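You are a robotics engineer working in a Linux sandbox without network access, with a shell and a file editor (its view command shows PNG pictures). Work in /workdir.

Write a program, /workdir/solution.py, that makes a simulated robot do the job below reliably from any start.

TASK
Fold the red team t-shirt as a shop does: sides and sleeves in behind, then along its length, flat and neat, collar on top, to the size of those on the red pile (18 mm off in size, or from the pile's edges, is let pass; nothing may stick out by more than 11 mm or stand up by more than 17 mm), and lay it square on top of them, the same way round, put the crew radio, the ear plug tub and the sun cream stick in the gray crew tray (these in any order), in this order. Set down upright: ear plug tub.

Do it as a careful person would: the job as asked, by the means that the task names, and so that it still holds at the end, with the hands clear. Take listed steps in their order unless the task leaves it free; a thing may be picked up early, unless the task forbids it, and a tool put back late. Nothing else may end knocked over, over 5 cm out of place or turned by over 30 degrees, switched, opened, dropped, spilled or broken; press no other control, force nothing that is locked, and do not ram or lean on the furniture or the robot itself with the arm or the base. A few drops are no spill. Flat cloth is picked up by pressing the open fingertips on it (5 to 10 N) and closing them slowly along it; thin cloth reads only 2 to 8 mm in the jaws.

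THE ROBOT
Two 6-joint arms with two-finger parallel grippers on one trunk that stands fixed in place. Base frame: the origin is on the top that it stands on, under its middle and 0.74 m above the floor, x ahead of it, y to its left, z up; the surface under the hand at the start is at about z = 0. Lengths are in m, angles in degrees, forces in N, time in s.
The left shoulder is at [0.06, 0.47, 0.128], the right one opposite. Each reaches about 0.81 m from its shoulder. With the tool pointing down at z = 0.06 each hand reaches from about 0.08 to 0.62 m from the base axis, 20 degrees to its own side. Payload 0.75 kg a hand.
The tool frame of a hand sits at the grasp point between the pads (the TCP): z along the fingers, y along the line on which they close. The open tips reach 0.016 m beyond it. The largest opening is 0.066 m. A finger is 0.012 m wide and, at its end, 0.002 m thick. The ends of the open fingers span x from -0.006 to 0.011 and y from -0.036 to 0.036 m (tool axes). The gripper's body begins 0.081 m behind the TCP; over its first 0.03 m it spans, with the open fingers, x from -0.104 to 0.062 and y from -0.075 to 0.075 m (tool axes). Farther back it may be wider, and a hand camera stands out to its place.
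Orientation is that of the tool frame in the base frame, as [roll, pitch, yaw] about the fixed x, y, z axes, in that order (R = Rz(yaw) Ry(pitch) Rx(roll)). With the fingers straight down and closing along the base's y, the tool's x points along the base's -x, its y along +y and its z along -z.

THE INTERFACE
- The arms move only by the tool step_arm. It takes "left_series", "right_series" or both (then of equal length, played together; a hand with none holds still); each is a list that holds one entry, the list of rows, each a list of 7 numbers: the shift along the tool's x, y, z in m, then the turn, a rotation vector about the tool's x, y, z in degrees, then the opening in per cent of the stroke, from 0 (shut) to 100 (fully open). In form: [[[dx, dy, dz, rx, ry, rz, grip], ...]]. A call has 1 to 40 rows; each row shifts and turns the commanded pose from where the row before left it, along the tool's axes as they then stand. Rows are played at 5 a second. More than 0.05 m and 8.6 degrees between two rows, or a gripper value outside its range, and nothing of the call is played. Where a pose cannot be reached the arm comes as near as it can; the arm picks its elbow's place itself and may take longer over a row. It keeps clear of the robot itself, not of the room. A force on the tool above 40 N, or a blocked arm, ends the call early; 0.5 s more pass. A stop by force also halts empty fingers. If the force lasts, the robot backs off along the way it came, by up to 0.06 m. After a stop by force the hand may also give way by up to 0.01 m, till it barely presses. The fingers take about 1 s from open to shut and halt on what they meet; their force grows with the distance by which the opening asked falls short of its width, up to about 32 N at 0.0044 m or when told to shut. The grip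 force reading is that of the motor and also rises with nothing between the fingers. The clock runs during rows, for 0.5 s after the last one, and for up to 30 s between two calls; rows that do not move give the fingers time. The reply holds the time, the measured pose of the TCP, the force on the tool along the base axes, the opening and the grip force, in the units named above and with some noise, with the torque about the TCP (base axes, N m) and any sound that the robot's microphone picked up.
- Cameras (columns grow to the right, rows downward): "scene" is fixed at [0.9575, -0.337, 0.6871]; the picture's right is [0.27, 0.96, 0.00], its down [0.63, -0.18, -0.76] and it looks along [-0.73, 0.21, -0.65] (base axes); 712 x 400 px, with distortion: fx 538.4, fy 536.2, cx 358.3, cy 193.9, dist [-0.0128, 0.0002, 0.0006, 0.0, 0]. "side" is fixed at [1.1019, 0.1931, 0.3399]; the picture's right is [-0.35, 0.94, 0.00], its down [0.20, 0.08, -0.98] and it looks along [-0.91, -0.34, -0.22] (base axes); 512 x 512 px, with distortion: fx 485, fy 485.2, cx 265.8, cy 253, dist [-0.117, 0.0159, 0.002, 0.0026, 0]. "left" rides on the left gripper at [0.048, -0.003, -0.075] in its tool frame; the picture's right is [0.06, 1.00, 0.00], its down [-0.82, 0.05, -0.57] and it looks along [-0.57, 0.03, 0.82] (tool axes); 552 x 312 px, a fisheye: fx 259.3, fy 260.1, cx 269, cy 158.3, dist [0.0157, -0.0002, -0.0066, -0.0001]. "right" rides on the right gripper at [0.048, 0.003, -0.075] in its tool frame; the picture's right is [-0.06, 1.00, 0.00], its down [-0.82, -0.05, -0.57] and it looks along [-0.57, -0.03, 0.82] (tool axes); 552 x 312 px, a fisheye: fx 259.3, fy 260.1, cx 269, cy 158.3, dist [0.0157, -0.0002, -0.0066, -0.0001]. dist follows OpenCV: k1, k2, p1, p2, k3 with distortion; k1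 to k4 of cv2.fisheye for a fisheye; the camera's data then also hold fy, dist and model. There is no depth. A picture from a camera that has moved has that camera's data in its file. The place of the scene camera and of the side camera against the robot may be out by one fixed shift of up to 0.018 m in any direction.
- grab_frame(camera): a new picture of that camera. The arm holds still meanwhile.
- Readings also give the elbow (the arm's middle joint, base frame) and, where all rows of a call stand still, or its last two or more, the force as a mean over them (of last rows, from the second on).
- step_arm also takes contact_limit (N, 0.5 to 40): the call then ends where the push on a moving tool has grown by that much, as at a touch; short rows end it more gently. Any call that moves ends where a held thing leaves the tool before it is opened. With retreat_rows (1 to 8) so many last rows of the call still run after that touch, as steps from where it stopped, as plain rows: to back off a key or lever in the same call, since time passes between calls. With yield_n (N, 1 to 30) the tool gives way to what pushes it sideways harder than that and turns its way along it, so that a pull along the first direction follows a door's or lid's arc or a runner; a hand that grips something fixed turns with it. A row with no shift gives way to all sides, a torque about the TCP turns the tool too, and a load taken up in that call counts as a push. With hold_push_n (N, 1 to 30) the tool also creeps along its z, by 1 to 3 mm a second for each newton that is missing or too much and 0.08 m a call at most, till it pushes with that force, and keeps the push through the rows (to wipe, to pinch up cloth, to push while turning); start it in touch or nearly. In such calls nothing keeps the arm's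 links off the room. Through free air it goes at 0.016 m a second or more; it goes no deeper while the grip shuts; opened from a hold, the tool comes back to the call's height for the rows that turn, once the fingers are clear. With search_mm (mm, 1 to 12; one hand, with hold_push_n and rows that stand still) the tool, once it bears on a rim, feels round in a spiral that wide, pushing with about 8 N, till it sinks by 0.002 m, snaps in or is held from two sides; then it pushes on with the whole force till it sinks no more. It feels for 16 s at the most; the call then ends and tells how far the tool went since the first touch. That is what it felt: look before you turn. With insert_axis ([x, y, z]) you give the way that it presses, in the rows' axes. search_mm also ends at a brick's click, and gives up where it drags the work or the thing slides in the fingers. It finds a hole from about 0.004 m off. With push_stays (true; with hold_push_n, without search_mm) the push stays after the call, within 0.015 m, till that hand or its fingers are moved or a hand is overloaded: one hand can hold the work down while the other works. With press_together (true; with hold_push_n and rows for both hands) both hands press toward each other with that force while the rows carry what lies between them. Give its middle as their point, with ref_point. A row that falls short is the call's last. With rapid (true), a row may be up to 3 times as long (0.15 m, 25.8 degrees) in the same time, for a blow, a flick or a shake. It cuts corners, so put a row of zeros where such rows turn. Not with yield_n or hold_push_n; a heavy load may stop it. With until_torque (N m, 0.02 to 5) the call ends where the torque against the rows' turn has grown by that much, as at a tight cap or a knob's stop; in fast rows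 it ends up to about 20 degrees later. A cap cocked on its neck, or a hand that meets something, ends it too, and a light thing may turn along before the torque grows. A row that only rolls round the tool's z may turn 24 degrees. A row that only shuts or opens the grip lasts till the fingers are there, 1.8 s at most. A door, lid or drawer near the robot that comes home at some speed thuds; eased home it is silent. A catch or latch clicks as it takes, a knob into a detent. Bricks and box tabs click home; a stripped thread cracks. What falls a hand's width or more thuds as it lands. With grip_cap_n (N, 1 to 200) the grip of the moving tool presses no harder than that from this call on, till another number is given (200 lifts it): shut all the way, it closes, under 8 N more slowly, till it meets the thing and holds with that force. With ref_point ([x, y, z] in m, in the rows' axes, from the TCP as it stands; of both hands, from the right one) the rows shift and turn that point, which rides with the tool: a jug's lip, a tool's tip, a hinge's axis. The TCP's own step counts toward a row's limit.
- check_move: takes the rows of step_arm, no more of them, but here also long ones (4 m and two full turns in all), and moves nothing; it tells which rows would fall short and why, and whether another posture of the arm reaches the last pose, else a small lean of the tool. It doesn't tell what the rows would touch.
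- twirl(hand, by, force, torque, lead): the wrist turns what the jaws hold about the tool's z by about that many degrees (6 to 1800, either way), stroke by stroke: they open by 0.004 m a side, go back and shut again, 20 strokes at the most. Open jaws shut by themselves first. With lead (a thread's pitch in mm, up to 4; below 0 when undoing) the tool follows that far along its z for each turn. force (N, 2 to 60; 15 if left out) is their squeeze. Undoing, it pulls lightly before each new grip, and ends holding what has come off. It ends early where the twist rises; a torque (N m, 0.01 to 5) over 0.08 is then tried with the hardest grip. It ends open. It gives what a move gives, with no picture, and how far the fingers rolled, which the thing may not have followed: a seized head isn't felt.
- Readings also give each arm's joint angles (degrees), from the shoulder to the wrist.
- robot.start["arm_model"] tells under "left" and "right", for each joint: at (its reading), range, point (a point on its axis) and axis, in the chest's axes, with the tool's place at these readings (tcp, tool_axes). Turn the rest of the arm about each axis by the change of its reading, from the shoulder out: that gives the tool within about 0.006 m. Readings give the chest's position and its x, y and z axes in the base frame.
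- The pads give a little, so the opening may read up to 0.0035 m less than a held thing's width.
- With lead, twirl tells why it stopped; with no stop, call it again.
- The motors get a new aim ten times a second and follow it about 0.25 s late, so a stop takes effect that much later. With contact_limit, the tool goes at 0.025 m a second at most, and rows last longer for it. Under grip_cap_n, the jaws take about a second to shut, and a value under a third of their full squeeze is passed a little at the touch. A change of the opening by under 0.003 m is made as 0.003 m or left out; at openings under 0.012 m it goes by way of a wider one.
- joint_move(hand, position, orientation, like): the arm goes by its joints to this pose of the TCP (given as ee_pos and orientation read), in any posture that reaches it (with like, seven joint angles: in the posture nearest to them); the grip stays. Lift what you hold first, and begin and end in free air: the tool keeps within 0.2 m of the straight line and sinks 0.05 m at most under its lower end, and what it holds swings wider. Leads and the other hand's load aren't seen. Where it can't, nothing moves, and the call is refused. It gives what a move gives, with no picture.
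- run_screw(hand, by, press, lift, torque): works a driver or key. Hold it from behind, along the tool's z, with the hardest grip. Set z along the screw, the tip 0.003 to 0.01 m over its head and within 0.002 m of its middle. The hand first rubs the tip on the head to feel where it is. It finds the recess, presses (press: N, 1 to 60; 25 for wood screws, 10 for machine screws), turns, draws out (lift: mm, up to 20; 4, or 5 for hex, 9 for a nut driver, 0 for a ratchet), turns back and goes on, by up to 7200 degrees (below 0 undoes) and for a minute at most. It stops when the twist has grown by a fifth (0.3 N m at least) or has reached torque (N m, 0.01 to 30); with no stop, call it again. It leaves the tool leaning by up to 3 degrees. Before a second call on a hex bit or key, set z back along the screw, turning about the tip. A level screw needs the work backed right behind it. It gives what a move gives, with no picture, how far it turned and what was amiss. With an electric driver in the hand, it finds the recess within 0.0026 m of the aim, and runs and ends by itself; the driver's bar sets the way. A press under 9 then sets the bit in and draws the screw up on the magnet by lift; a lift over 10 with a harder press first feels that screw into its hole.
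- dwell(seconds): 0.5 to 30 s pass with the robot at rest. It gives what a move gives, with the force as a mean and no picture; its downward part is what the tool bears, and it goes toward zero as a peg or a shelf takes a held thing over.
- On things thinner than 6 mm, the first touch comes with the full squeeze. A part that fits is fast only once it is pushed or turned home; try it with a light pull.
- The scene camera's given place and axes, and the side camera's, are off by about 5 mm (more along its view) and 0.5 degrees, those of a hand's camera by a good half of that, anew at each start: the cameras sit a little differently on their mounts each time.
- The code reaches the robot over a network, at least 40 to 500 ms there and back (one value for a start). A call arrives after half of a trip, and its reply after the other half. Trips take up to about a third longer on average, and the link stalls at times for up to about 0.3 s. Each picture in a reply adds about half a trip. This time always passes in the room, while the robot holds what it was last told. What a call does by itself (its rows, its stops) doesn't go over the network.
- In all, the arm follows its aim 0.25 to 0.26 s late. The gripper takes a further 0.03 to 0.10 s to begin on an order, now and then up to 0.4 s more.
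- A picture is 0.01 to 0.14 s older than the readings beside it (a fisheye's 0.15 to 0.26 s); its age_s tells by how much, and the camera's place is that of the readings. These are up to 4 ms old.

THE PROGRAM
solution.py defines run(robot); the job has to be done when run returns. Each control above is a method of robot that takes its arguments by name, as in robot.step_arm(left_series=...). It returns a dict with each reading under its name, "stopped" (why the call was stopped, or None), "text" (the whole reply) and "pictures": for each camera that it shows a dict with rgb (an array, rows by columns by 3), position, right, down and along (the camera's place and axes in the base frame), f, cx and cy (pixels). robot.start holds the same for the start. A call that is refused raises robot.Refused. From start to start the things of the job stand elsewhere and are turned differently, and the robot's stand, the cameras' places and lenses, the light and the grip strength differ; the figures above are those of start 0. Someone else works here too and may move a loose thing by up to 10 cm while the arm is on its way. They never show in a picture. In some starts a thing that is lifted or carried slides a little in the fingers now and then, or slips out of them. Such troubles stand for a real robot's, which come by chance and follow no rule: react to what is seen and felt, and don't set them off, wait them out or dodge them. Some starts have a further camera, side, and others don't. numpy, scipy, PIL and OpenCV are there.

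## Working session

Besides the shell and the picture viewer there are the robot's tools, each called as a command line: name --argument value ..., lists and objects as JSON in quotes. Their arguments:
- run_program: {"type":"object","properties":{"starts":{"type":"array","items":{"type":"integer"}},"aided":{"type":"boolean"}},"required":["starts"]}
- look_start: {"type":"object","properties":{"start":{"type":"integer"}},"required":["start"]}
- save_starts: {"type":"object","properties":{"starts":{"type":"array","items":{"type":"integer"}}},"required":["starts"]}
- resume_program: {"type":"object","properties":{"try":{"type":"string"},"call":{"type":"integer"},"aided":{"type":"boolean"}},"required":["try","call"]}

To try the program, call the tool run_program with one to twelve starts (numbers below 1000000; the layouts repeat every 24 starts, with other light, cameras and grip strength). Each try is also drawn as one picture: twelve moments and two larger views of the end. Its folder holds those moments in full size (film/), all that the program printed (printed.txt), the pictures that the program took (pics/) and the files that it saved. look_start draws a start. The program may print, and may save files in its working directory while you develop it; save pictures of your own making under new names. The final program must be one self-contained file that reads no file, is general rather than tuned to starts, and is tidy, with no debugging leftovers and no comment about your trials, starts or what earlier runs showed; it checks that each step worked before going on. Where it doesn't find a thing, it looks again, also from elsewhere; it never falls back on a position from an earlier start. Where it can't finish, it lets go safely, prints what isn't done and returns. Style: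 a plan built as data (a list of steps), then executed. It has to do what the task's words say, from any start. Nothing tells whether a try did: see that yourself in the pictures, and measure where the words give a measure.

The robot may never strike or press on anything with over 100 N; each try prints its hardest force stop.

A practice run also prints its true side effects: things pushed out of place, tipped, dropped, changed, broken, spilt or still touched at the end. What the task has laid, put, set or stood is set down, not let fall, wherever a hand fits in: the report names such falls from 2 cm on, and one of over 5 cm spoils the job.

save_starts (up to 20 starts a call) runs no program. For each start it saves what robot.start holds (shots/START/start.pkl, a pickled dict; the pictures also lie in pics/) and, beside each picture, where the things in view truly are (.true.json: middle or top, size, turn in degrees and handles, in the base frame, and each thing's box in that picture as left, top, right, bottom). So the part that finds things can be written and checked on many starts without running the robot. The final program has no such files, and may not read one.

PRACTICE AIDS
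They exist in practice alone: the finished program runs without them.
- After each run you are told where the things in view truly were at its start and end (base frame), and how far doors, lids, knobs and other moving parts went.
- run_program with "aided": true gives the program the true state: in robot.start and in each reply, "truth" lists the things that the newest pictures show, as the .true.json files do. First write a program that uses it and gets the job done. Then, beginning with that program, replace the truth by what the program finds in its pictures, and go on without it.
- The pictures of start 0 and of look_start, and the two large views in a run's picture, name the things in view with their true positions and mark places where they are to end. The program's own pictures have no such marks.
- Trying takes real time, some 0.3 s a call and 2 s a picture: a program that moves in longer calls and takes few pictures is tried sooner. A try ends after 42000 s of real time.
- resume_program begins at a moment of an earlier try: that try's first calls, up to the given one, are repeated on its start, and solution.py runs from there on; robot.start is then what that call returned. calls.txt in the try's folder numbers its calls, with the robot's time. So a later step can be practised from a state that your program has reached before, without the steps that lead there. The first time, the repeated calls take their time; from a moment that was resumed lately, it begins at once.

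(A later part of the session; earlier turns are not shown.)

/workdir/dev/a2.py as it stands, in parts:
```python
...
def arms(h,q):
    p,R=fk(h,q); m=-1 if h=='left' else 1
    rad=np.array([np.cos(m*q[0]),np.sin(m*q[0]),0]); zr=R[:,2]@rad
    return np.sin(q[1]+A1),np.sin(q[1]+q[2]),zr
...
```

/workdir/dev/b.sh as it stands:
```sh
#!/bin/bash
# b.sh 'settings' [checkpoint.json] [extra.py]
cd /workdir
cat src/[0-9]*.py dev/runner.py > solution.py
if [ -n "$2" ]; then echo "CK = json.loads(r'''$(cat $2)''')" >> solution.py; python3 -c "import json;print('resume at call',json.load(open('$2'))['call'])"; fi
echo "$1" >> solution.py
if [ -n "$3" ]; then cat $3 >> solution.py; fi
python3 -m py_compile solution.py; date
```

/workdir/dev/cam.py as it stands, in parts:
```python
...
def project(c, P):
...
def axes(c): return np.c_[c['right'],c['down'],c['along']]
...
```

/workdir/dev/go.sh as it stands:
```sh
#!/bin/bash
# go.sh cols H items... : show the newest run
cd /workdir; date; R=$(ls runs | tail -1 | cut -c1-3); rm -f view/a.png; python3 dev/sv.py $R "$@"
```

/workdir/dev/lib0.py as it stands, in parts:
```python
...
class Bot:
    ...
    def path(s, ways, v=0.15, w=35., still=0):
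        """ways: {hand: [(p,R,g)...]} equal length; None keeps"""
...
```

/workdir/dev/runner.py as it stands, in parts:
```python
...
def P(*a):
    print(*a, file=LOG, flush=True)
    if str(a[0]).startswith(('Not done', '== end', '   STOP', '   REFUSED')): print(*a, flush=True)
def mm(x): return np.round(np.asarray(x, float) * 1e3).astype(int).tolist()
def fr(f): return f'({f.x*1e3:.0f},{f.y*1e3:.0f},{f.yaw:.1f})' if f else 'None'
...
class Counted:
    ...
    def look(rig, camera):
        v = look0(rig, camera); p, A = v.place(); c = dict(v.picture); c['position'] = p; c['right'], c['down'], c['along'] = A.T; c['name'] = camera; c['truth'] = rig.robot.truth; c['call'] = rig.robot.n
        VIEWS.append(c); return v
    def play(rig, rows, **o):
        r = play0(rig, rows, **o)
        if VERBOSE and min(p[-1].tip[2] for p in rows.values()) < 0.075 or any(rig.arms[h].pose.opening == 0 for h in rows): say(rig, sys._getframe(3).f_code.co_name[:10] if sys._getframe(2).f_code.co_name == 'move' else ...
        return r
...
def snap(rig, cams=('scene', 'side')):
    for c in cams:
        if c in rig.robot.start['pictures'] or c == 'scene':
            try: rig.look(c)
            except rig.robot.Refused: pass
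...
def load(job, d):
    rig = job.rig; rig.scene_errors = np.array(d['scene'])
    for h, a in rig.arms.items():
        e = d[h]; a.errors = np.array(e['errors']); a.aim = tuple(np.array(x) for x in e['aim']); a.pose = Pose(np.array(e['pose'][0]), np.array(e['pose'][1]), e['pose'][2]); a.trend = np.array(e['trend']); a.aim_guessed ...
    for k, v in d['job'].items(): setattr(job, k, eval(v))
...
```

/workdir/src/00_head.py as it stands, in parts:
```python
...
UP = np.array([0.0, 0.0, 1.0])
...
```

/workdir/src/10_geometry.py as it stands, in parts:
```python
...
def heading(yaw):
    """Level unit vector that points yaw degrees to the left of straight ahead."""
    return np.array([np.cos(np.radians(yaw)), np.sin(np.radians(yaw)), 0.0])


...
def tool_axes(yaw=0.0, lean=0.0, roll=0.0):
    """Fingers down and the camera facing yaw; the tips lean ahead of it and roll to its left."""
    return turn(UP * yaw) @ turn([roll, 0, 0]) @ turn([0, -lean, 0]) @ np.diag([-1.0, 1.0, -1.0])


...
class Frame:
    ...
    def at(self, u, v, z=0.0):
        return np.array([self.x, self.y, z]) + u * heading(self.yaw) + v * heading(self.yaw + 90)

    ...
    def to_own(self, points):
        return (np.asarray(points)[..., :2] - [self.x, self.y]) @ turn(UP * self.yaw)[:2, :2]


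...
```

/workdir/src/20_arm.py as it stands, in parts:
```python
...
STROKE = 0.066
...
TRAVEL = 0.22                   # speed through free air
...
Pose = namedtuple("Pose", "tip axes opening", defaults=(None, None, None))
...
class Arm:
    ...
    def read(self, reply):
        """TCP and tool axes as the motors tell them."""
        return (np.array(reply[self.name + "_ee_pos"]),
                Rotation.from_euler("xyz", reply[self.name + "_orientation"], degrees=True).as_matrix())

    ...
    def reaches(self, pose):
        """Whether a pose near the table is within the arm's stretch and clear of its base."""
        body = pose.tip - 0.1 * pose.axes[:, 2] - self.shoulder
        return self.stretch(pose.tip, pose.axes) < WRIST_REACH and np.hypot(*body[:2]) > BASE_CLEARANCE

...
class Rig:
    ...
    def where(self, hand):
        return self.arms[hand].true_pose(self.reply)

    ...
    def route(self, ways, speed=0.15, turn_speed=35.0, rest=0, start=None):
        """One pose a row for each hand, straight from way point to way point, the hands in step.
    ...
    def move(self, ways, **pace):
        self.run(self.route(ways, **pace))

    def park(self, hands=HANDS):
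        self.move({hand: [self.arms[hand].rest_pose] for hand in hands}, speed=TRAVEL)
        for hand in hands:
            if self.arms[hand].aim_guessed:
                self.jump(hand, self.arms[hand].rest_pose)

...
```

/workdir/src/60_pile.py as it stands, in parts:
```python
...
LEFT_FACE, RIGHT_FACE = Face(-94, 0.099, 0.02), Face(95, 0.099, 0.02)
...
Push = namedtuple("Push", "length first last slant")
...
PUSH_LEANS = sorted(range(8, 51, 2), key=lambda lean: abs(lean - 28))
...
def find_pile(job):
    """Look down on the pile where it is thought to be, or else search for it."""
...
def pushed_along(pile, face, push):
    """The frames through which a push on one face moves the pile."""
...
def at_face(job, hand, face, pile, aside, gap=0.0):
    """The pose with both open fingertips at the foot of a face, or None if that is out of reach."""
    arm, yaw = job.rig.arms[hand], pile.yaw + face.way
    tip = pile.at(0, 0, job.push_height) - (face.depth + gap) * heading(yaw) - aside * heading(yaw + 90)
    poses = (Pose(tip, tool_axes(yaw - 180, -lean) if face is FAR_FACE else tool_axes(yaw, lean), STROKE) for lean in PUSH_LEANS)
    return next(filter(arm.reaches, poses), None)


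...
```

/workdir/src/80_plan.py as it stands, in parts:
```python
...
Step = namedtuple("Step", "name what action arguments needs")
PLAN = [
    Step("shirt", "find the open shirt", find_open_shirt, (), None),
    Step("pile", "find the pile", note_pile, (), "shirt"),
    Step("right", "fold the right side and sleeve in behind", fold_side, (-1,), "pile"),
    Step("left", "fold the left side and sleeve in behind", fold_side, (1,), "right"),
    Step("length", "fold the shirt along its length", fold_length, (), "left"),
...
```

View /workdir/runs/065_start150/film.png

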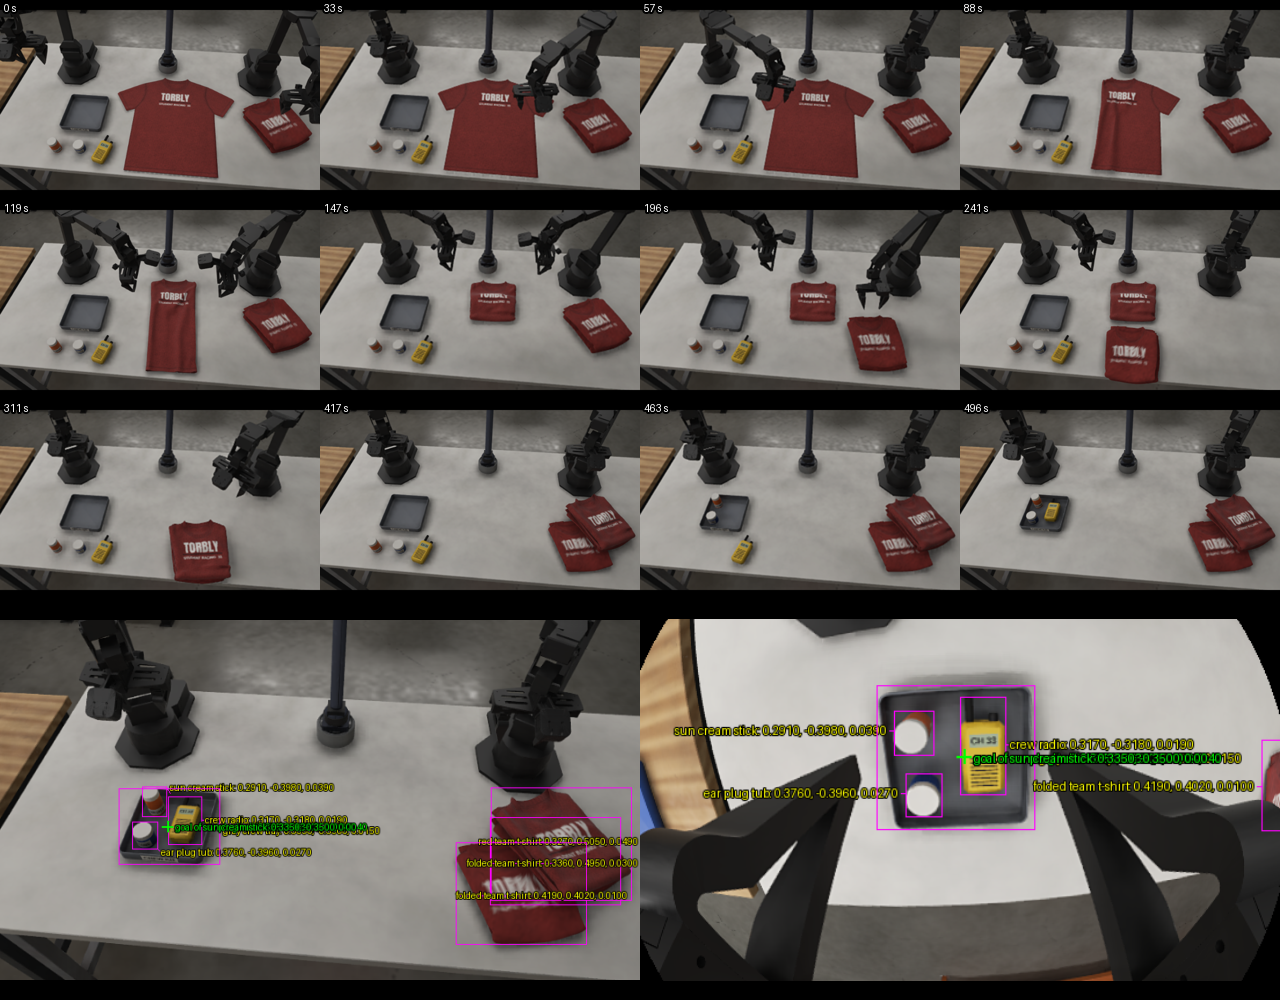

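```bash
cd /workdir && cat > dev/pu.py <<'E'
import sys,re,glob,json,numpy as np
for a in sys.argv[1:]:
  for d in sorted(glob.glob(f'runs/{a}*')):
    print('##',d)
    L=open(d+'/log.txt').read().split('\n'); cur=None; rows=[]
    for l in L:
        if l.startswith('== '): 
            if l.split()[1] in ('fetch','return'): print(' ',l.split()[1])
        if l.startswith('   PUSH'): cur=[re.sub(r' from.*','',l[8:])]
        elif l.startswith('   push_pile') and cur: cur.append(re.sub(r'.*t=\S+ ','',l).replace(', ',',')[:-6])
        elif l.startswith('   STOP') and cur: cur.append('STOP')
        elif l.startswith('   pile guess') and cur: cur.append(re.search(r'guess (\S+)',l)[1])
        elif l.startswith('      -> pile') and cur: print('   ',cur[0].ljust(44),' | '.join(cur[2:]).ljust(60),l[13:]); cur=None
        elif 'TRUE folded' in l: print(l[:70])
E
python3 dev/pu.py 065_start153 065_start158 064; for s in 150 153 158; do python3 -c "
import json,numpy as np
np.set_printoptions(precision=3,suppress=True,linewidth=200)
d=json.load(open('runs/065_start$s/ck_shirt.json'))
for h in ('left','right'): print($s,h,np.array(d[h]['errors'])*np.r_[[1]*6,[1e3]*6,[1]*3])"; done
```

```text
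## runs/065_start153
   TRUE folded team t-shirt [359, 529, 31] 73.0 0
   TRUE folded team t-shirt [360, 527, 10] 71.0 0
   TRUE folded team t-shirt [359, 529, 31] 73.0 0
   TRUE folded team t-shirt [360, 527, 10] 71.0 0
   TRUE folded team t-shirt [359, 529, 31] 73.0 0
   TRUE folded team t-shirt [360, 527, 10] 71.0 0
  fetch
    way -94 len 120/234 bend 4.0 -0.7 slant 7.0  l [324,515,13] e[3,7,4] F[5,8,5] | (360,420,1.4)              (364,407,4.5)
    way -94 len 113/113 bend 2.5 -2.2 slant 7.0  l [374,407,14] e[6,13,5] F[-10,8,17] | (382,307,6.5)          (394,300,8.3)
    way 0 len 90/90 bend -0.9 -0.7 slant -1.8    l [359,310,8] e[-2,0,-1] F[-6,3,1] | (484,307,4.2)            (482,307,2.2)
    way -94 len 120/269 bend 0.1 -0.3 slant 1.0  l [495,308,18] e[13,22,9] F[-5,9,14] | (481,211,2.3)          (494,200,4.9)
    way -94 len 120/163 bend -0.9 -0.1 slant -3.4 l [514,194,17] e[13,15,8] F[-6,8,8] | (485,92,0.9)            (499,85,2.9)
    way -94 len 48/48 bend -2.5 0.5 slant -7.0   l [531,146,14] e[10,12,5] F[-6,7,6] | (493,52,0.1)            (499,39,0.3)
   TRUE folded team t-shirt [492, 41, 31] 92.0 0
   TRUE folded team t-shirt [490, 46, 10] 91.0 0
  return
    way 95 len 190/255 bend 0.6 0.6 slant 3.0    r [512,33,10] e[3,-4,1] F[1,0,2]                              (473,133,2.8)
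    way 95 len 135/135 bend 0.6 0.6 slant 3.0    r [500,58,9] e[5,-6,0] F[-11,-11,2]                           (470,160,3.1)
    way 95 len 105/105 bend 0.6 0.6 slant 3.0    r [476,86,9] e[4,-5,0] F[-10,-10,2]                           (467,190,3.2)
    way 95 len 65/65 bend 0.6 0.6 slant 3.0      r [452,110,10] e[3,-4,1] F[-9,-10,2]                          (464,216,1.7)
    way 95 len 190/328 bend 2.5 -4.0 slant 7.0   l [418,294,9] e[-1,-3,0] F[8,-7,-2]                           (415,402,7.8)
    way 95 len 135/135 bend -0.5 -4.0 slant 7.0  l [365,432,9] e[1,-3,0] F[6,-5,-3]                            (393,535,-7.8)
    way 178 len 25/27 bend -4.0 -4.0 slant 7.0   l [485,476,9] e[1,0,0] F[14,-1,-2]                            (357,544,-6.5)
    way -94 len 20/20 bend -4.0 -4.0 slant 7.0   l [411,619,11] e[0,8,2] F[6,5,0]                              (356,520,-9.4)
    way 95 len 13/13 bend -4.0 -4.0 slant -7.0   l [297,439,9] e[1,-2,0] F[4,-4,-2]                            (358,534,-12.4)
    way -94 len 7/7 bend -4.0 -4.0 slant 7.0     l [417,618,11] e[-1,6,2] F[8,8,-1]                            (356,522,-12.9)
    way 95 len 10/10 bend -4.0 -4.0 slant -7.0   l [292,441,10] e[0,-2,1] F[5,-5,-2]                           (358,532,-14.8)
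   TRUE folded team t-shirt [362, 534, 31] 74.0 0
   TRUE folded team t-shirt [361, 539, 10] 73.0 0
   TRUE folded team t-shirt [362, 534, 31] 74.0 0
   TRUE folded team t-shirt [361, 539, 10] 73.0 0
## runs/065_start158
   TRUE folded team t-shirt [361, 419, 31] 107.0 0
   TRUE folded team t-shirt [363, 410, 10] 105.0 0
   TRUE folded team t-shirt [361, 419, 31] 107.0 0
   TRUE folded team t-shirt [363, 410, 10] 105.0 0
   TRUE folded team t-shirt [361, 419, 31] 107.0 0
   TRUE folded team t-shirt [363, 410, 10] 105.0 0
  fetch
    way -94 len 120/154 bend 1.1 -4.0 slant 7.0  l [393,419,15] e[5,12,6] F[-10,7,15] | (399,320,12.6)         (409,313,12.7)
    way -94 len 39/39 bend -4.0 -4.0 slant 7.0   l [450,383,13] e[1,9,4] F[-6,3,6] | (416,283,5.7)             (419,276,4.9)
    way 0 len 78/78 bend -0.5 -0.5 slant -0.5    l [373,281,10] e[-1,0,1] F[-5,3,3] | (497,281,2.7)            (495,277,1.0)
    way -94 len 120/262 bend 0.0 -0.3 slant 0.9  l [507,274,18] e[12,18,9] F[-6,10,11] | (491,181,0.8)         (503,170,2.3)
    way -94 len 120/156 bend -0.8 -0.0 slant -3.1 l [522,164,17] e[14,16,8] F[-4,8,9] | (490,63,-0.9)           (503,55,0.7)
    way -94 len 41/41 bend -2.1 0.3 slant -7.0   l [534,118,15] e[7,7,6] F[-7,6,5] | (497,22,-1.4)             (500,12,-1.5)
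   TRUE folded team t-shirt [498, 10, 31] 90.0 0
   TRUE folded team t-shirt [497, 16, 10] 90.0 0
  return
    way 95 len 190/275 bend 0.6 0.6 slant 3.0    r [511,42,9] e[5,-5,0] F[-9,-9,2]                             (477,144,1.8)
    way 95 len 115/115 bend 0.6 0.6 slant 3.0    r [478,86,11] e[3,-4,2] F[2,1,2]                              (472,189,2.3)
    way 95 len 75/75 bend 0.6 0.6 slant 3.0      r [457,107,10] e[3,-2,1] F[-11,-12,2]                         (469,212,0.3)
    way 95 len 45/45 bend 0.6 0.6 slant 3.0      l [463,150,14] e[-3,-7,5] F[-6,3,4]                           (469,264,-2.4)
    way 95 len 190/193 bend 4.0 0.9 slant 7.0    l [468,364,9] e[-2,-2,0] F[11,-6,-2]                          (405,458,23.3)
    way 178 len 38/55 bend 1.3 -4.0 slant 7.0    l [489,497,13] e[2,5,4] F[14,3,2]                             (367,444,22.0)
    way -94 len 22/22 bend -4.0 -3.5 slant -7.0  l [393,532,9] e[-3,2,0] F[-6,-2,1]                            (371,419,16.7)
   TRUE folded team t-shirt [379, 418, 31] 108.0 0
   TRUE folded team t-shirt [377, 415, 10] 108.0 0
   TRUE folded team t-shirt [379, 418, 31] 108.0 0
   TRUE folded team t-shirt [377, 415, 10] 108.0 0
## runs/064_start146
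  return
    way 95 len 190/255 bend 0.6 0.6 slant 3.0    r [509,39,15] e[8,-3,6] F[-10,-9,5]                           (477,134,-0.4)
    way 95 len 125/125 bend 0.6 0.6 slant 3.0    r [498,71,14] e[5,-3,5] F[1,-1,4]                             (477,168,-3.4)
    way 95 len 85/85 bend 0.6 0.6 slant 3.0      r [494,91,13] e[4,-3,4] F[2,-1,3]                             (477,190,-5.7)
    way 95 len 55/55 bend 0.6 0.6 slant 3.0      r [490,106,14] e[3,-1,5] F[-4,-4,2]                           (478,206,-5.7)
    way 95 len 190/208 bend 4.0 -2.6 slant 7.0   l [420,282,9] e[-2,-4,0] F[6,-7,-3]                           (465,397,-11.9)
    way -94 len 20/20 bend 4.0 4.0 slant -7.0    l [447,487,9] e[1,5,0] F[7,4,0]                               (460,375,-7.8)
    way 95 len 35/35 bend 4.0 4.0 slant 7.0      l [512,310,8] e[-2,-5,-1] F[9,-6,-3]                          (455,414,-0.3)
    way 178 len 34/48 bend 2.2 -1.9 slant 7.0    l [553,432,15] e[4,-1,6] F[19,-1,3]                           (422,418,-1.3)
    way -94 len 20/20 bend -1.0 1.1 slant -7.0   l [437,500,6] e[-1,4,-3] F[7,4,-4]                            (418,396,-1.9)
    way 178 len 10/10 bend 1.3 1.6 slant -7.0    l [537,387,15] e[3,-4,6] F[18,-4,2]                           (408,397,-2.2)
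   TRUE folded team t-shirt [411, 398, 31] 91.0 0
   TRUE folded team t-shirt [412, 397, 10] 88.0 0
150 left [ 0.217 -0.26  -0.12  -1.162  0.734 -2.109  1.815 -0.478 -2.034 -1.625  1.294  2.02  -0.009 -0.027 -0.028]
150 right [ 0.03  -0.144 -0.178 -0.37  -0.329 -3.762 -2.018  0.589 -1.328  2.233 -0.188 -0.636 -0.061  0.017 -0.008]
153 left [ 0.272  0.028 -0.672 -1.689 -1.586 -0.698 -3.171  1.026 -1.935  3.822 -0.852 -5.2   -0.09  -0.216  0.011]
153 right [-0.225 -0.063  0.179  0.203 -0.515 -1.944  1.49  -1.166 -0.379 -4.662  1.148  3.518 -0.204  0.158 -0.036]
158 left [-0.526 -0.014  0.049  1.881 -0.771  1.116 -1.018 -0.998 -1.105 -2.888  0.544 -2.437 -0.324 -0.145 -0.004]
158 right [-0.059 -0.02  -0.076  0.725 -0.855 -3.2   -1.173  0.736  0.131  4.25   2.594 -6.75   0.199 -0.181 -0.066]
```

```bash
cd /workdir && cat dev/sv.py | head -60; ls runs/065_start150 runs/065_start150/film; sed -n 95,108p runs/065_start150/calls.txt | cut -c1-400
```

```text
import sys, glob, pickle, cv2, numpy as np, os
sys.path.insert(0,'dev'); from cam import *
# sv.py run cols H item...   item = [run/]tag:index[,index..][:o[:z]] (o = ortho)   env B, CR
run,cols,H=sys.argv[1],int(sys.argv[2]),int(sys.argv[3])
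B=[float(x) for x in os.environ.get('B','0.05,0.68,-0.25,0.35').split(',')]
CR=os.environ.get('CR')
ims=[]
for it in sys.argv[4:]:
    r=run
    if '/' in it: r,it=it.split('/')
    d=sorted(glob.glob(f'runs/{r}*') or glob.glob(f'runs/{run[:3]}_start{r}'))[0]
    p=it.split(":")
    if not os.path.exists(f"{d}/{p[0]}.pkl"): continue
    vs=pickle.load(open(f'{d}/{p[0]}.pkl','rb'))
    for i in (range(len(vs)) if len(p)<2 or p[1]=='' else [int(x) for x in p[1].split(',')]):
        if i>=len(vs) or i<-len(vs): continue
        c=vs[i]; im=c['rgb']
        if len(p)>2: im=ortho(c,im,*B,z=float(p[3]) if len(p)>3 else 0.004,res=(B[1]-B[0])/H)
        elif CR and c['name'] in ('scene','side'):
            P=project(c,[[x,y,z] for x in B[:2] for y in B[2:] for z in (0,float(CR))]); lo=np.maximum(P.min(0),0).astype(int); hi=P.max(0).astype(int)
            im=im[lo[1]:hi[1],lo[0]:hi[0]]
        im=cv2.resize(im,(int(im.shape[1]*H/im.shape[0]),H),interpolation=cv2.INTER_CUBIC)
        im=np.clip(255*(im/255.)**0.8*(1.15 if im.mean()<110 else 1.0),0,255).astype(np.uint8)[:,:,::-1].copy()
        cv2.putText(im,f'{d[5:].replace("_start","/")} {p[0]}:{i} {c["name"]}',(4,H-8),0,0.5,(0,255,255),1); ims.append(im)
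rows=[np.hstack(ims[i:i+cols]) for i in range(0,len(ims),cols)]
W=max(r.shape[1] for r in rows)
cv2.imwrite('view/a.png',np.vstack([np.pad(r,((0,0),(0,W-r.shape[1]),(0,0))) for r in rows]))
runs/065_start150:
calls.txt
ck_fetch.json
ck_lay.json
ck_left.json
ck_length.json
ck_pile.json
ck_radio.json
ck_return.json
ck_right.json
ck_shirt.json
ck_stick.json
ck_tray.json
ck_tub.json
fetch.pkl
film
film.png
lay.pkl
left.pkl
length.pkl
log.txt
pics
pile.pkl
printed.txt
radio.pkl
return.pkl
right.pkl
shirt.pkl
solution.py
stick.pkl
tray.pkl
tub.pkl

runs/065_start150/film:
00_0s.png
01_33s.png
02_57s.png
03_88s.png
04_119s.png
05_147s.png
06_196s.png
07_241s.png
08_311s.png
09_417s.png
10_463s.png
11_496s.png
95 147.9 s grab_frame
96 151.9 s step_arm
97 152.1 s grab_frame
98 155.9 s step_arm
99 159.3 s step_arm
100 160.8 s step_arm
101 163.6 s step_arm
102 164.5 s joint_move
103 166.2 s step_arm
104 166.3 s grab_frame
105 170.0 s step_arm
106 173.2 s step_arm
107 174.7 s step_arm
108 177.8 s step_arm
```

```bash
cd /workdir && cat > dev/x_f.py <<'E'
def exp(job):
    rig = job.rig
    VIEWS.clear()
    # left finger seen from its side by the right camera
    rig.move({'left': [Pose(np.array([0.36, 0.05, 0.10]), tool_axes(0, 0), STROKE)], 'right': [Pose(np.array([0.36, -0.13, 0.13]), tool_axes(90, 45), STROKE)]}, speed=TRAVEL, rest=3)
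    rig.look('right'); P('LEFT', rig.where('left').tip.tolist(), rig.where('left').axes.tolist())
    rig.move({'right': [Pose(np.array([0.36, -0.075, 0.11]), tool_axes(90, 50), STROKE)]}, speed=0.1, rest=3)
    rig.look('right'); snap(rig)
    rig.park()
    # the pile from low down
    p = job.pile
    for way, d in ((-90, 0.16), (90, 0.16), (0, 0.17)):
        try:
            tip = p.at(0, 0, 0.03) - d * heading(p.yaw + way)
            pose = Pose(tip, tool_axes(p.yaw + way, 45), STROKE)
            P('reach', way, rig.arms['left'].reaches(pose))
            if rig.arms['left'].reaches(pose):
                rig.move({'left': [pose._replace(tip=tip + 0.12 * UP), pose]}, speed=0.2, rest=2); rig.look('left')
                rig.move({'left': [pose._replace(tip=tip + 0.12 * UP)]}, speed=0.2)
        except Failed as e: P('fail', e)
PLAN[2:] = [Step('exp', 'exp', exp, (), 'pile')]
E
dev/b.sh "SIDES=()" runs/065_start158/ck_pile.json dev/x_f.py
```

```text
resume at call 48
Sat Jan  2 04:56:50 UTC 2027
```

resume_program --try "065_start158" --call 48 --aided true

```text
start 158: the program ran to its end; ended at 102 s after 13 calls; force stops 0; side effects: none; picture: runs/066_start158/film.png
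truly, at the start (base frame, m): red team t-shirt middle [0.321, 0.0, 0.002], its own corners (two of the hem, then the upper outer ends) [[0.581, -0.182, 0.002], [0.581, 0.182, 0.003], [0.194, 0.274, 0.003], [0.194, -0.274, 0.003]], the middle of its top edge [0.097, 0.0, 0.002], 100% lying open; crew radio middle [0.389, -0.239, 0.015], turned 91.0 degrees; gray crew tray top [0.335, -0.4, 0.004], turned 90.0 degrees; ear plug tub middle [0.55, -0.398, 0.023], turned 118.0 degrees; sun cream stick middle [0.525, -0.329, 0.035], turned 122.0 degrees; gray crew tray middle [0.335, -0.4, 0.015], turned 90.0 degrees
truly, at the end (base frame, m): red team t-shirt middle [0.321, 0.0, 0.002], its own corners (two of the hem, then the upper outer ends) [[0.581, -0.182, 0.002], [0.581, 0.182, 0.003], [0.194, 0.274, 0.003], [0.194, -0.274, 0.003]], the middle of its top edge [0.097, 0.0, 0.002], 100% lying open; crew radio middle [0.389, -0.239, 0.015], turned 91.0 degrees; gray crew tray top [0.335, -0.4, 0.004], turned 90.0 degrees; ear plug tub middle [0.55, -0.398, 0.023], turned 118.0 degrees; sun cream stick middle [0.525, -0.329, 0.035], turned 122.0 degrees; folded team t-shirt middle [0.361, 0.419, 0.031], turned 107.0 degrees; folded team t-shirt middle [0.363, 0.41, 0.01], turned 105.0 degrees; gray crew tray middle [0.335, -0.4, 0.015], turned 90.0 degrees
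== end t=101 real=75 call=61
```

```bash
cd /workdir && D=runs/$(ls runs | tail -1); cat $D/log.txt | cut -c1-250; dev/go.sh 2 450 exp:0,1,4,5
```

```text
== exp t=75 real=53 call=48
LEFT [0.35802003604990745, 0.04985873412170093, 0.09985093310042449] [[-0.9999930833888856, -0.0035354042079574627, 0.00115502877686893], [-0.003536554575963686, 0.9999932509125743, -0.0009954451427966373], [-0.0011515016805320939, -0.000999523079995
reach -90 True
   exp #55 t=90.5 l [315, 574, 30] e[-1, 0, 0] F[0, 1, 2] w65.9
reach 90 True
   exp #58 t=99.5 l [412, 268, 32] e[2, 0, 2] F[1, -2, 2] w65.9
reach 0 False
   TRUE shirt corners [[581, 182, 3], [194, 274, 3], [194, -274, 3], [581, -182, 2]] own [[581, -182, 2], [581, 182, 3], [194, 274, 3], [194, -274, 3]] neck [97, 0, 2] top 0.007
   TRUE crew radio [389, -239, 15] 91.0 0
   TRUE ear plug tub [550, -398, 23] 118.0 0
   TRUE sun cream stick [525, -329, 35] 122.0 0
   TRUE folded team t-shirt [361, 419, 31] 107.0 0
   TRUE folded team t-shirt [363, 410, 10] 105.0 0
   TRUE gray crew tray [335, -400, 15] 90.0 0
== end t=101 real=75 call=61
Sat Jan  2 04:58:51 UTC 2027
```

View /workdir/view/a.png

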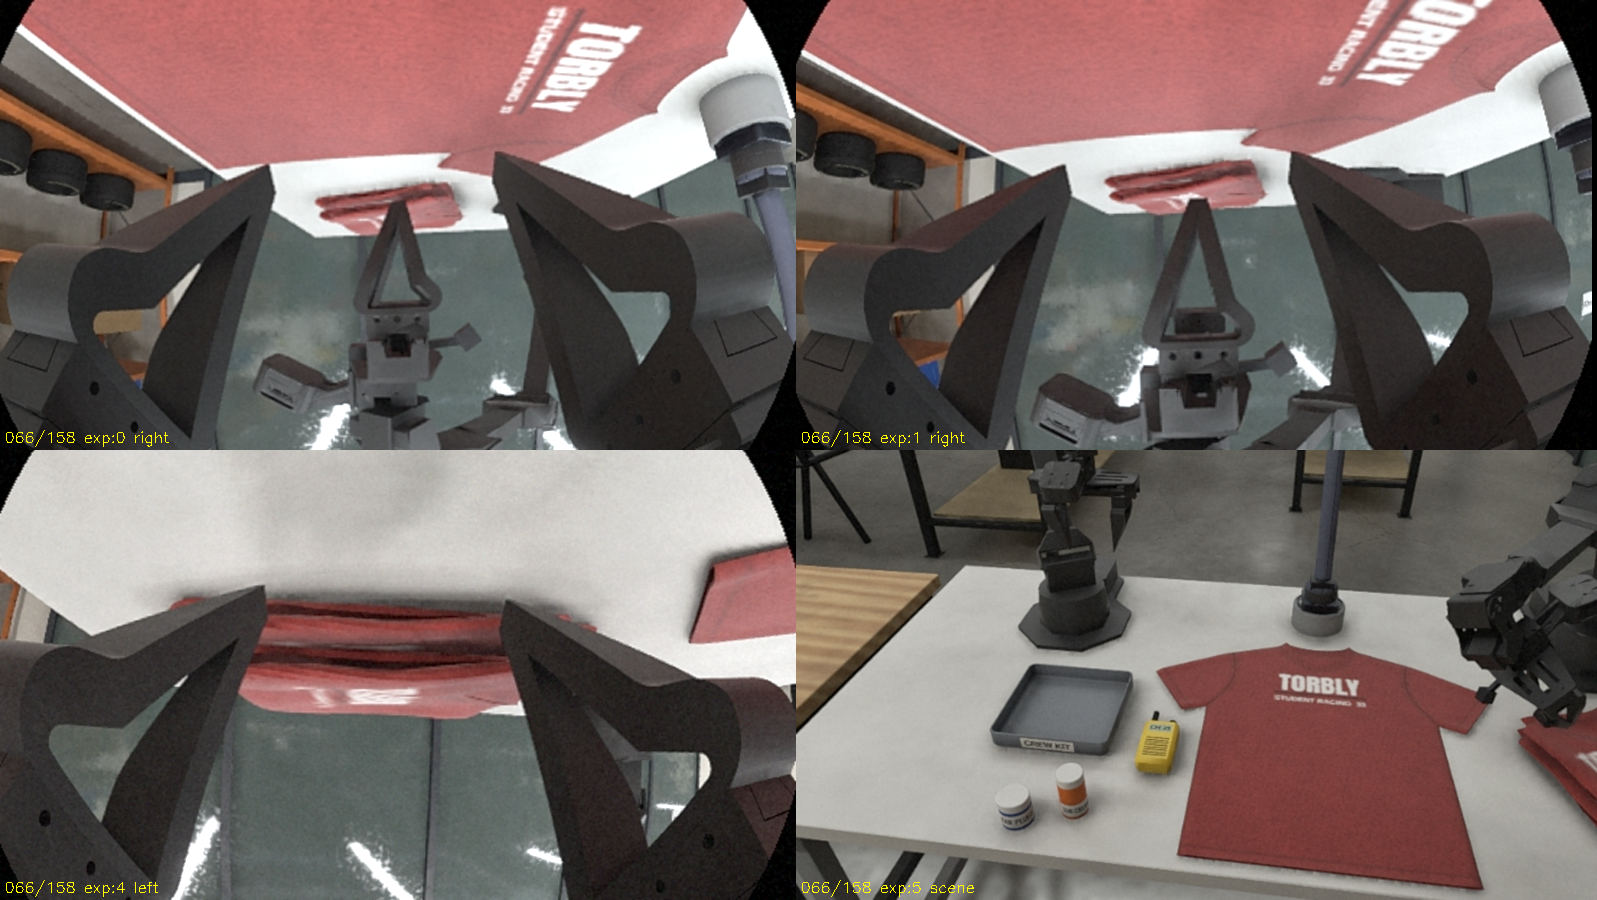

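```bash
cd /workdir && cat dev/cam.py | head -40; grep LEFT runs/066_start158/log.txt; cat > dev/t1.py <<'E'
import sys,pickle,numpy as np,cv2
sys.path.insert(0,'dev'); from cam import *
vs=pickle.load(open('runs/066_start158/exp.pkl','rb'))
ims=[]
for c in vs[:2]:
    tip=np.array([0.358,0.0499,0.0999]); res=0.0002
    X,Z=np.meshgrid(np.arange(-0.05,0.05,res),np.arange(0.11,-0.01,-res))
    Pn=np.stack([tip[0]+X,np.full_like(X,tip[1]-0.035),tip[2]+Z],-1)
    px=project(c,Pn.reshape(-1,3)).reshape(*X.shape,2).astype(np.float32)
    im=cv2.remap(c['rgb'],px[...,0],px[...,1],cv2.INTER_CUBIC)
    im=np.clip(255*(im/255.)**0.6,0,255).astype(np.uint8)[:,:,::-1].copy()
    for x in range(-40,41,10): cv2.line(im,(int((x/1e3+.05)/res),0),(int((x/1e3+.05)/res),im.shape[0]),(0,255,255) if x==0 else (200,120,0),1)
    for z in range(0,101,10): cv2.line(im,(0,int((.11-z/1e3)/res)),(im.shape[1],int((.11-z/1e3)/res)),(0,255,255) if z==0 else (200,120,0),1)
    ims.append(im)
cv2.imwrite('view/a.png',np.hstack(ims))
E
python3 dev/t1.py
```

```text
import numpy as np, cv2, json, pickle
def project(c, P):
    P=np.asarray(P,float); sh=P.shape[:-1]; P=P.reshape(-1,3)-np.asarray(c['position'])
    x=P@np.asarray(c['right']); y=P@np.asarray(c['down']); z=P@np.asarray(c['along'])
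    k=c['dist']
    if c['model']=='fisheye':
        r=np.hypot(x,y)+1e-12; t=np.arctan2(r,z); t2=t*t
        td=t*(1+t2*(k[0]+t2*(k[1]+t2*(k[2]+t2*k[3]))))
        u=x/r*td; v=y/r*td; bad=t>1.35
    else:
        zz=np.maximum(z,1e-3); a=x/zz; b=y/zz; r2=a*a+b*b
        g=1+r2*(k[0]+r2*(k[1]+r2*k[4]))
        u=a*g+2*k[2]*a*b+k[3]*(r2+2*a*a); v=b*g+k[2]*(r2+2*b*b)+2*k[3]*a*b; bad=(z<1e-3)|(r2>1.5)
    o=np.stack([u*c['f']+c['cx'],v*c['fy']+c['cy']],-1); o[bad]=-1e4
    return o.reshape(sh+(2,))
def ortho(c,rgb,x0=0.0,x1=0.7,y0=-0.55,y1=0.7,z=0.003,res=0.001,grid=True):
    xs=np.arange(x0,x1,res); ys=np.arange(y0,y1,res)
    X,Y=np.meshgrid(xs,ys,indexing='ij')
    uv=project(c,np.stack([X,Y,np.full_like(X,z)],-1)).astype(np.float32)
    im=cv2.remap(rgb,uv[...,0],uv[...,1],cv2.INTER_CUBIC)
    if grid:
        im=im.copy()
        for x in np.arange(np.ceil(x0*10-1e-6)/10,x1,0.1):
            i=int(round((x-x0)/res)); im[i,::4]=(0,255,255); cv2.putText(im,f'{x:.1f}',(2,i+12),0,0.4,(0,255,255),1)
        for y in np.arange(np.ceil(y0*10-1e-6)/10,y1,0.1):
            j=int(round((y-y0)/res)); im[::4,j]=(0,255,255); cv2.putText(im,f'{y:.1f}',(j+2,12),0,0.4,(0,255,255),1)
    return im
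def load(png):
    c=json.load(open(png[:-4]+'.json')); rgb=cv2.imread(png)[:,:,::-1].copy(); return c,rgb

from scipy import ndimage as ndi
from scipy.spatial.transform import Rotation as Rot
from scipy.optimize import least_squares
def rays(c,uv):
    """unit rays in camera axes"""
    K=np.array([[c['f'],0,c['cx']],[0,c['fy'],c['cy']],[0,0,1.]]); uv=np.asarray(uv,float).reshape(-1,2); k=np.asarray(c['dist'],float)
    if c['model']=='fisheye':
        a=(uv-[c['cx'],c['cy']])/[c['f'],c['fy']]; td=np.linalg.norm(a,axis=1)+1e-12; t=td.copy()
        for _ in range(6): t2=t*t; t=td/(1+t2*(k[0]+t2*(k[1]+t2*(k[2]+t2*k[3]))))
        return np.c_[a/td[:,None]*np.sin(t)[:,None],np.cos(t)]
LEFT [0.35802003604990745, 0.04985873412170093, 0.09985093310042449] [[-0.9999930833888856, -0.0035354042079574627, 0.00115502877686893], [-0.003536554575963686, 0.9999932509125743, -0.0009954451427966373], [-0.0011515016805320939, -0.0009995230799958875, -0.9999988374980703]]
```

View /workdir/view/a.png

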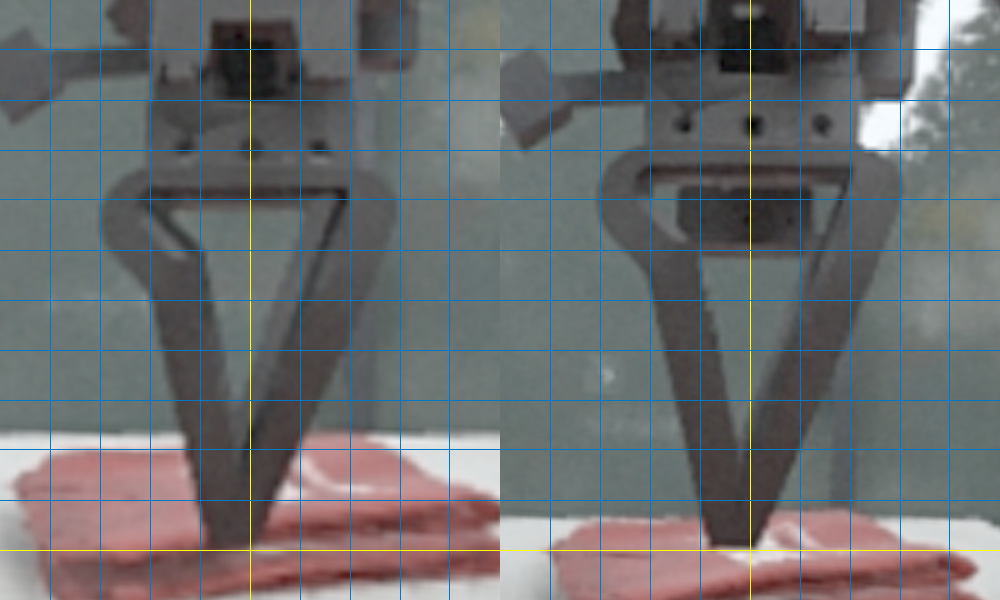

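```bash
cd /workdir
cat > dev/x_p.py <<'E'
def one(job, face, lean, height, length=0.07, hand='left'):
    rig = job.rig; PUSH_LEANS[:] = [lean]; job.push_height = height / 1e3
    fs = pushed_along(job.pile, face, Push(length, 0, 0, 0))
    start = at_face(job, hand, face, fs[0], 0, face.gap); way = [at_face(job, hand, face, f, 0) for f in fs]
    if not start or not all(way): P('X unreachable', face.way, lean); return
    out = []
    def note():
        L = rig.reply; out.append(f"e{mm(rig.where(hand).tip - rig.arms[hand].pose.tip)} F{np.round(L[hand + '_ft_force']).astype(int).tolist()}".replace(', ', ','))
    rig.move({hand: [start._replace(tip=start.tip + 0.12 * UP), start._replace(tip=start.tip + 0.03 * UP)]}, speed=0.2)
    for part in ([start], way[:5], way[5:]):
        stop = rig.play(rig.route({hand: part}, speed=0.08)); note()
        if stop: out.append('STOP'); break
    tip = rig.where(hand).tip
    job.pile = fs[min(range(len(way)), key=lambda i: np.linalg.norm(way[i].tip - tip))]
    back = -0.02 * heading(job.pile.yaw + face.way)
    rig.move({hand: [Pose(tip + back + 0.008 * UP), Pose(tip + back + 0.12 * UP)]}, speed=0.2)
    if stop: rig.park([hand])
    find_pile(job)
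    T = [(t['centre'], t['yaw']) for t in rig.robot.truth if 'folded' in t['name'] and 'centre' in t]; T.sort(key=lambda t: t[0][2])
    sh_ = mm(job.pile.to_own(T[1][0]) - job.pile.to_own(T[0][0])) + [T[1][1] - T[0][1]] if len(T) == 2 else None
    P('X', face.way, 'lean', lean, 'h', height, ' | '.join(out), 'lag', mm(fs[-1].to_own(job.pile.at(0, 0))), round(job.pile.yaw - fs[-1].yaw, 1), 'at', fr(job.pile), 'shear', sh_)
def exp(job):
    find_pile(job)
    for lean, h in TESTS:
        one(job, LEFT_FACE, lean, h); one(job, RIGHT_FACE, lean, h)
PLAN[5:] = [Step('exp', 'exp', exp, (), 'length')]
E
dev/b.sh "SIDES=(); TESTS=[(28,6),(22,9),(22,6),(22,4),(18,6),(18,4),(14,4),(28,9),(36,7)]" runs/065_start150/ck_length.json dev/x_p.py
```

```text
resume at call 95
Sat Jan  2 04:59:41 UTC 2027
```

resume_program --try "065_start150" --call 95 --aided true

```text
start 150: the program ran to its end; ended at 422 s after 130 calls; force stops 0; side effects: te pile was pushed out of place; picture: runs/067_start150/film.png
truly, at the start (base frame, m): red team t-shirt middle [0.321, 0.05, 0.002], its own corners (two of the hem, then the upper outer ends) [[0.581, -0.132, 0.002], [0.581, 0.232, 0.003], [0.194, 0.324, 0.003], [0.194, -0.224, 0.003]], the middle of its top edge [0.097, 0.05, 0.002], 100% lying open; crew radio middle [0.505, -0.224, 0.015], turned 74.0 degrees; gray crew tray top [0.335, -0.35, 0.004], turned 90.0 degrees; ear plug tub middle [0.508, -0.324, 0.023], turned 78.0 degrees; sun cream stick middle [0.516, -0.421, 0.035], turned 109.0 degrees; folded team t-shirt middle [0.322, 0.493, 0.031], turned 117.0 degrees; folded team t-shirt middle [0.325, 0.491, 0.01], turned 115.0 degrees; gray crew tray middle [0.335, -0.35, 0.015], turned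 90.0 degrees
truly, at the end (base frame, m): red team t-shirt middle [0.246, 0.04, 0.016], its own corners (two of the hem, then the upper outer ends) [[0.298, 0.008, 0.001], [0.291, 0.062, 0.001], [0.194, -0.006, 0.005], [0.2, 0.078, 0.001]], the middle of its top edge [0.116, 0.041, 0.002], 28% lying open; crew radio middle [0.505, -0.224, 0.015], turned 74.0 degrees; gray crew tray top [0.335, -0.35, 0.004], turned 90.0 degrees; ear plug tub middle [0.508, -0.324, 0.023], turned 78.0 degrees; sun cream stick middle [0.516, -0.421, 0.035], turned 109.0 degrees; folded team t-shirt middle [0.301, 0.435, 0.031], turned 114.0 degrees; folded team t-shirt middle [0.297, 0.439, 0.01], turned 112.0 degrees; gray crew tray middle [0.335, -0.35, 0.015], turned 90.0 degrees
== end t=421 real=939 call=225
```

```bash
cd /workdir && D=runs/$(ls runs | tail -1); grep "^X\|^==\|^Not" $D/log.txt | cut -c1-250
```

```text
== exp t=148 real=668 call=95
X -94 lean 28 h 6 e[-1,0,1] F[0,1,3] | e[-1,0,0] F[3,5,-3] | e[-1,1,0] F[4,4,-3] lag [-2, -3] -0.6 at (351,425,26.6) shear [-2, 2, 2.0]
X 95 lean 28 h 6 e[-2,1,1] F[1,-1,2] | e[-1,-3,-1] F[8,-5,-2] | e[0,-4,0] F[6,-5,-2] lag [1, 6] 1.5 at (312,491,28.1) shear [-3, 1, 1.0]
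X -94 lean 22 h 9 e[-1,0,1] F[0,1,3] | e[-1,7,4] F[0,8,8] | e[2,8,6] F[-1,8,9] lag [7, -1] 1.1 at (347,429,29.3) shear [-5, -6, 1.0]
X 95 lean 22 h 9 e[-1,-2,3] F[0,-1,4] | e[0,-4,0] F[8,-4,-2] | e[0,-3,1] F[8,-3,-2] lag [1, 1] -0.2 at (308,489,29.0) shear [-4, -3, 0.0]
X -94 lean 22 h 6 e[0,-2,2] F[1,2,3] | e[1,4,3] F[2,7,4] | e[3,7,6] F[-1,7,9] lag [7, -5] 0.8 at (347,425,29.8) shear [-5, -3, 0.0]
X 95 lean 22 h 6 e[0,-3,4] F[0,0,4] | e[0,-3,0] F[7,-5,-1] | e[0,-4,1] F[8,-4,-2] lag [1, 0] -0.1 at (307,483,29.7) shear [-4, -3, 0.0]
X -94 lean 22 h 4 e[1,-2,1] F[-1,1,3] | e[2,-1,2] F[4,5,-2] | e[1,-1,2] F[4,4,-1] lag [-2, -11] -2.3 at (341,410,27.3) shear [-4, -4, 0.0]
X 95 lean 22 h 4 e[2,-2,3] F[2,0,3] | e[1,-4,2] F[7,-5,-1] | e[2,-5,3] F[8,-5,-1] lag [3, -1] -0.5 at (307,469,26.8) shear [-3, -3, 0.0]
X -94 lean 18 h 6 e[3,-1,4] F[-1,1,3] | e[2,5,6] F[0,9,9] | e[4,9,7] F[-2,7,10] lag [6, -3] 0.9 at (341,405,27.7) shear [-4, -6, 0.0]
X 95 lean 18 h 6 e[1,-2,4] F[2,0,3] | e[2,-3,2] F[8,-6,-2] | e[5,-7,4] F[9,-5,0] lag [4, -2] -0.9 at (307,464,26.8) shear [-4, -3, 0.0]
X -94 lean 18 h 4 e[1,1,2] F[0,0,3] | e[2,0,2] F[4,5,-1] | e[1,-1,2] F[4,3,0] lag [-2, -10] -2.7 at (337,390,24.1) shear [-2, -1, -1.0]
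X 95 lean 18 h 4 e[1,-1,5] F[1,-1,3] | e[1,-4,3] F[8,-5,-3] | e[2,-6,3] F[9,-6,-2] lag [3, 0] -0.8 at (305,452,23.3) shear [-2, -1, -1.0]
X -94 lean 14 h 4 e[3,0,3] F[0,1,2] | e[1,-1,2] F[5,4,-1] | e[1,-1,2] F[-1,2,1] lag [-1, -11] -2.4 at (332,376,20.9) shear [-1, -3, 0.0]
X 95 lean 14 h 4 e[2,-3,4] F[1,0,3] | e[1,-5,2] F[7,-5,-2] | e[2,-6,3] F[7,-6,-1] lag [2, 3] -0.7 at (303,442,20.1) shear [0, 1, 0.0]
X -94 lean 28 h 9 e[2,-2,2] F[0,1,4] | e[4,5,4] F[2,8,6] | e[6,7,6] F[-2,11,16] lag [5, -1] 0.4 at (328,375,20.5) shear [-1, -5, 0.0]
X 95 lean 28 h 9 e[1,-2,4] F[1,0,3] | e[0,-4,2] F[7,-6,-2] | e[1,-5,1] F[6,-5,-1] lag [6, 0] 0.7 at (303,440,21.2) shear [2, -2, 1.0]
X -94 lean 36 h 7 e[2,-1,2] F[0,1,4] | e[4,4,5] F[0,9,6] | e[6,6,7] F[2,9,10] lag [9, -2] 1.8 at (333,375,23.0) shear [0, -4, 2.0]
X 95 lean 36 h 7 e[0,-3,2] F[2,-1,3] | e[1,-4,1] F[8,-6,-3] | e[1,-6,2] F[8,-8,-4] lag [2, -3] 0.3 at (304,434,23.3) shear [2, -5, 2.0]
== end t=421 real=939 call=225
```

```bash
cd /workdir && cat > dev/t2.py <<'E'
import re,glob,json,numpy as np
R=[]
for d in sorted(glob.glob('runs/05[5-9]*')+glob.glob('runs/06[0-5]*')):
    try: L=open(d+'/log.txt').read().split('\n')
    except: continue
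    P=[re.search(r't=\S+ (\w) (\[.*?\]) e(\[.*?\]) F(\[.*?\])',l) for l in L if l.startswith('   push_pile')]
    P=[(m[1],*[np.array(json.loads(m[i])) for i in (2,3,4)]) for m in P]
    for a,b in zip(P,P[1:]):
        if a[1][2]>32 and b[1][2]<30:
            v=b[1]-a[1]; way='L' if v[1]<-abs(v[0]) else 'R' if v[1]>abs(v[0]) else 'N' if v[0]>0 else 'F'
            if way!='L': R.append((a[0]+way,d[5:],a[2][2],b[2][2],b[3][2],int(np.hypot(b[1][0]-60,abs(b[1][1]*(1 if a[0]=='l' else -1)-470)))))
for k in sorted(set(r[0] for r in R)):
    print(k,' '.join(f'{r[2]}>{r[3]}(F{r[4]},r{r[5]//10})' for r in R if r[0]==k))
E
python3 dev/t2.py
```

```text
lF 1>1(F-1,r42) 1>9(F9,r49) 1>5(F6,r48) 1>6(F3,r49) 0>6(F2,r48) 2>0(F-2,r38) 3>0(F-2,r42) 1>4(F2,r42)
lN 2>0(F0,r34) 1>-1(F1,r35) 1>3(F11,r34) 1>-1(F1,r33) 1>1(F3,r36)
lR 5>-1(F-2,r50) -1>-1(F-3,r43) 2>0(F-3,r37) 5>2(F-1,r51) 2>1(F-2,r42) -2>-3(F-2,r50) -2>-2(F-4,r45) 1>-3(F-2,r49) -1>-1(F-2,r45) 2>0(F-3,r40) 0>-1(F-3,r47) 3>4(F1,r49) 2>13(F8,r45) 3>13(F12,r37) -2>0(F-2,r39) 0>0(F-3,r30) 0>0(F-2,r23) 1>1(F-2,r23) 4>5(F4,r51) 2>0(F-2,r42)
rR 2>4(F2,r68) 7>5(F5,r70) 7>3(F5,r70) 1>4(F9,r67) 5>-1(F3,r68) 1>0(F3,r68) 2>7(F3,r67) -2>6(F5,r69) 3>3(F4,r69) 2>6(F4,r67) -2>4(F4,r69) 2>-2(F4,r70) 4>6(F5,r67) 1>5(F4,r69) 1>4(F3,r70) 2>5(F2,r71) 3>6(F6,r67) 1>5(F4,r67) 6>4(F3,r68) 3>4(F4,r68) 3>1(F2,r67) 5>0(F2,r68) 4>0(F2,r69) 1>1(F2,r70) 3>0(F2,r68) -1>2(F2,r69) 3>1(F2,r70)
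```

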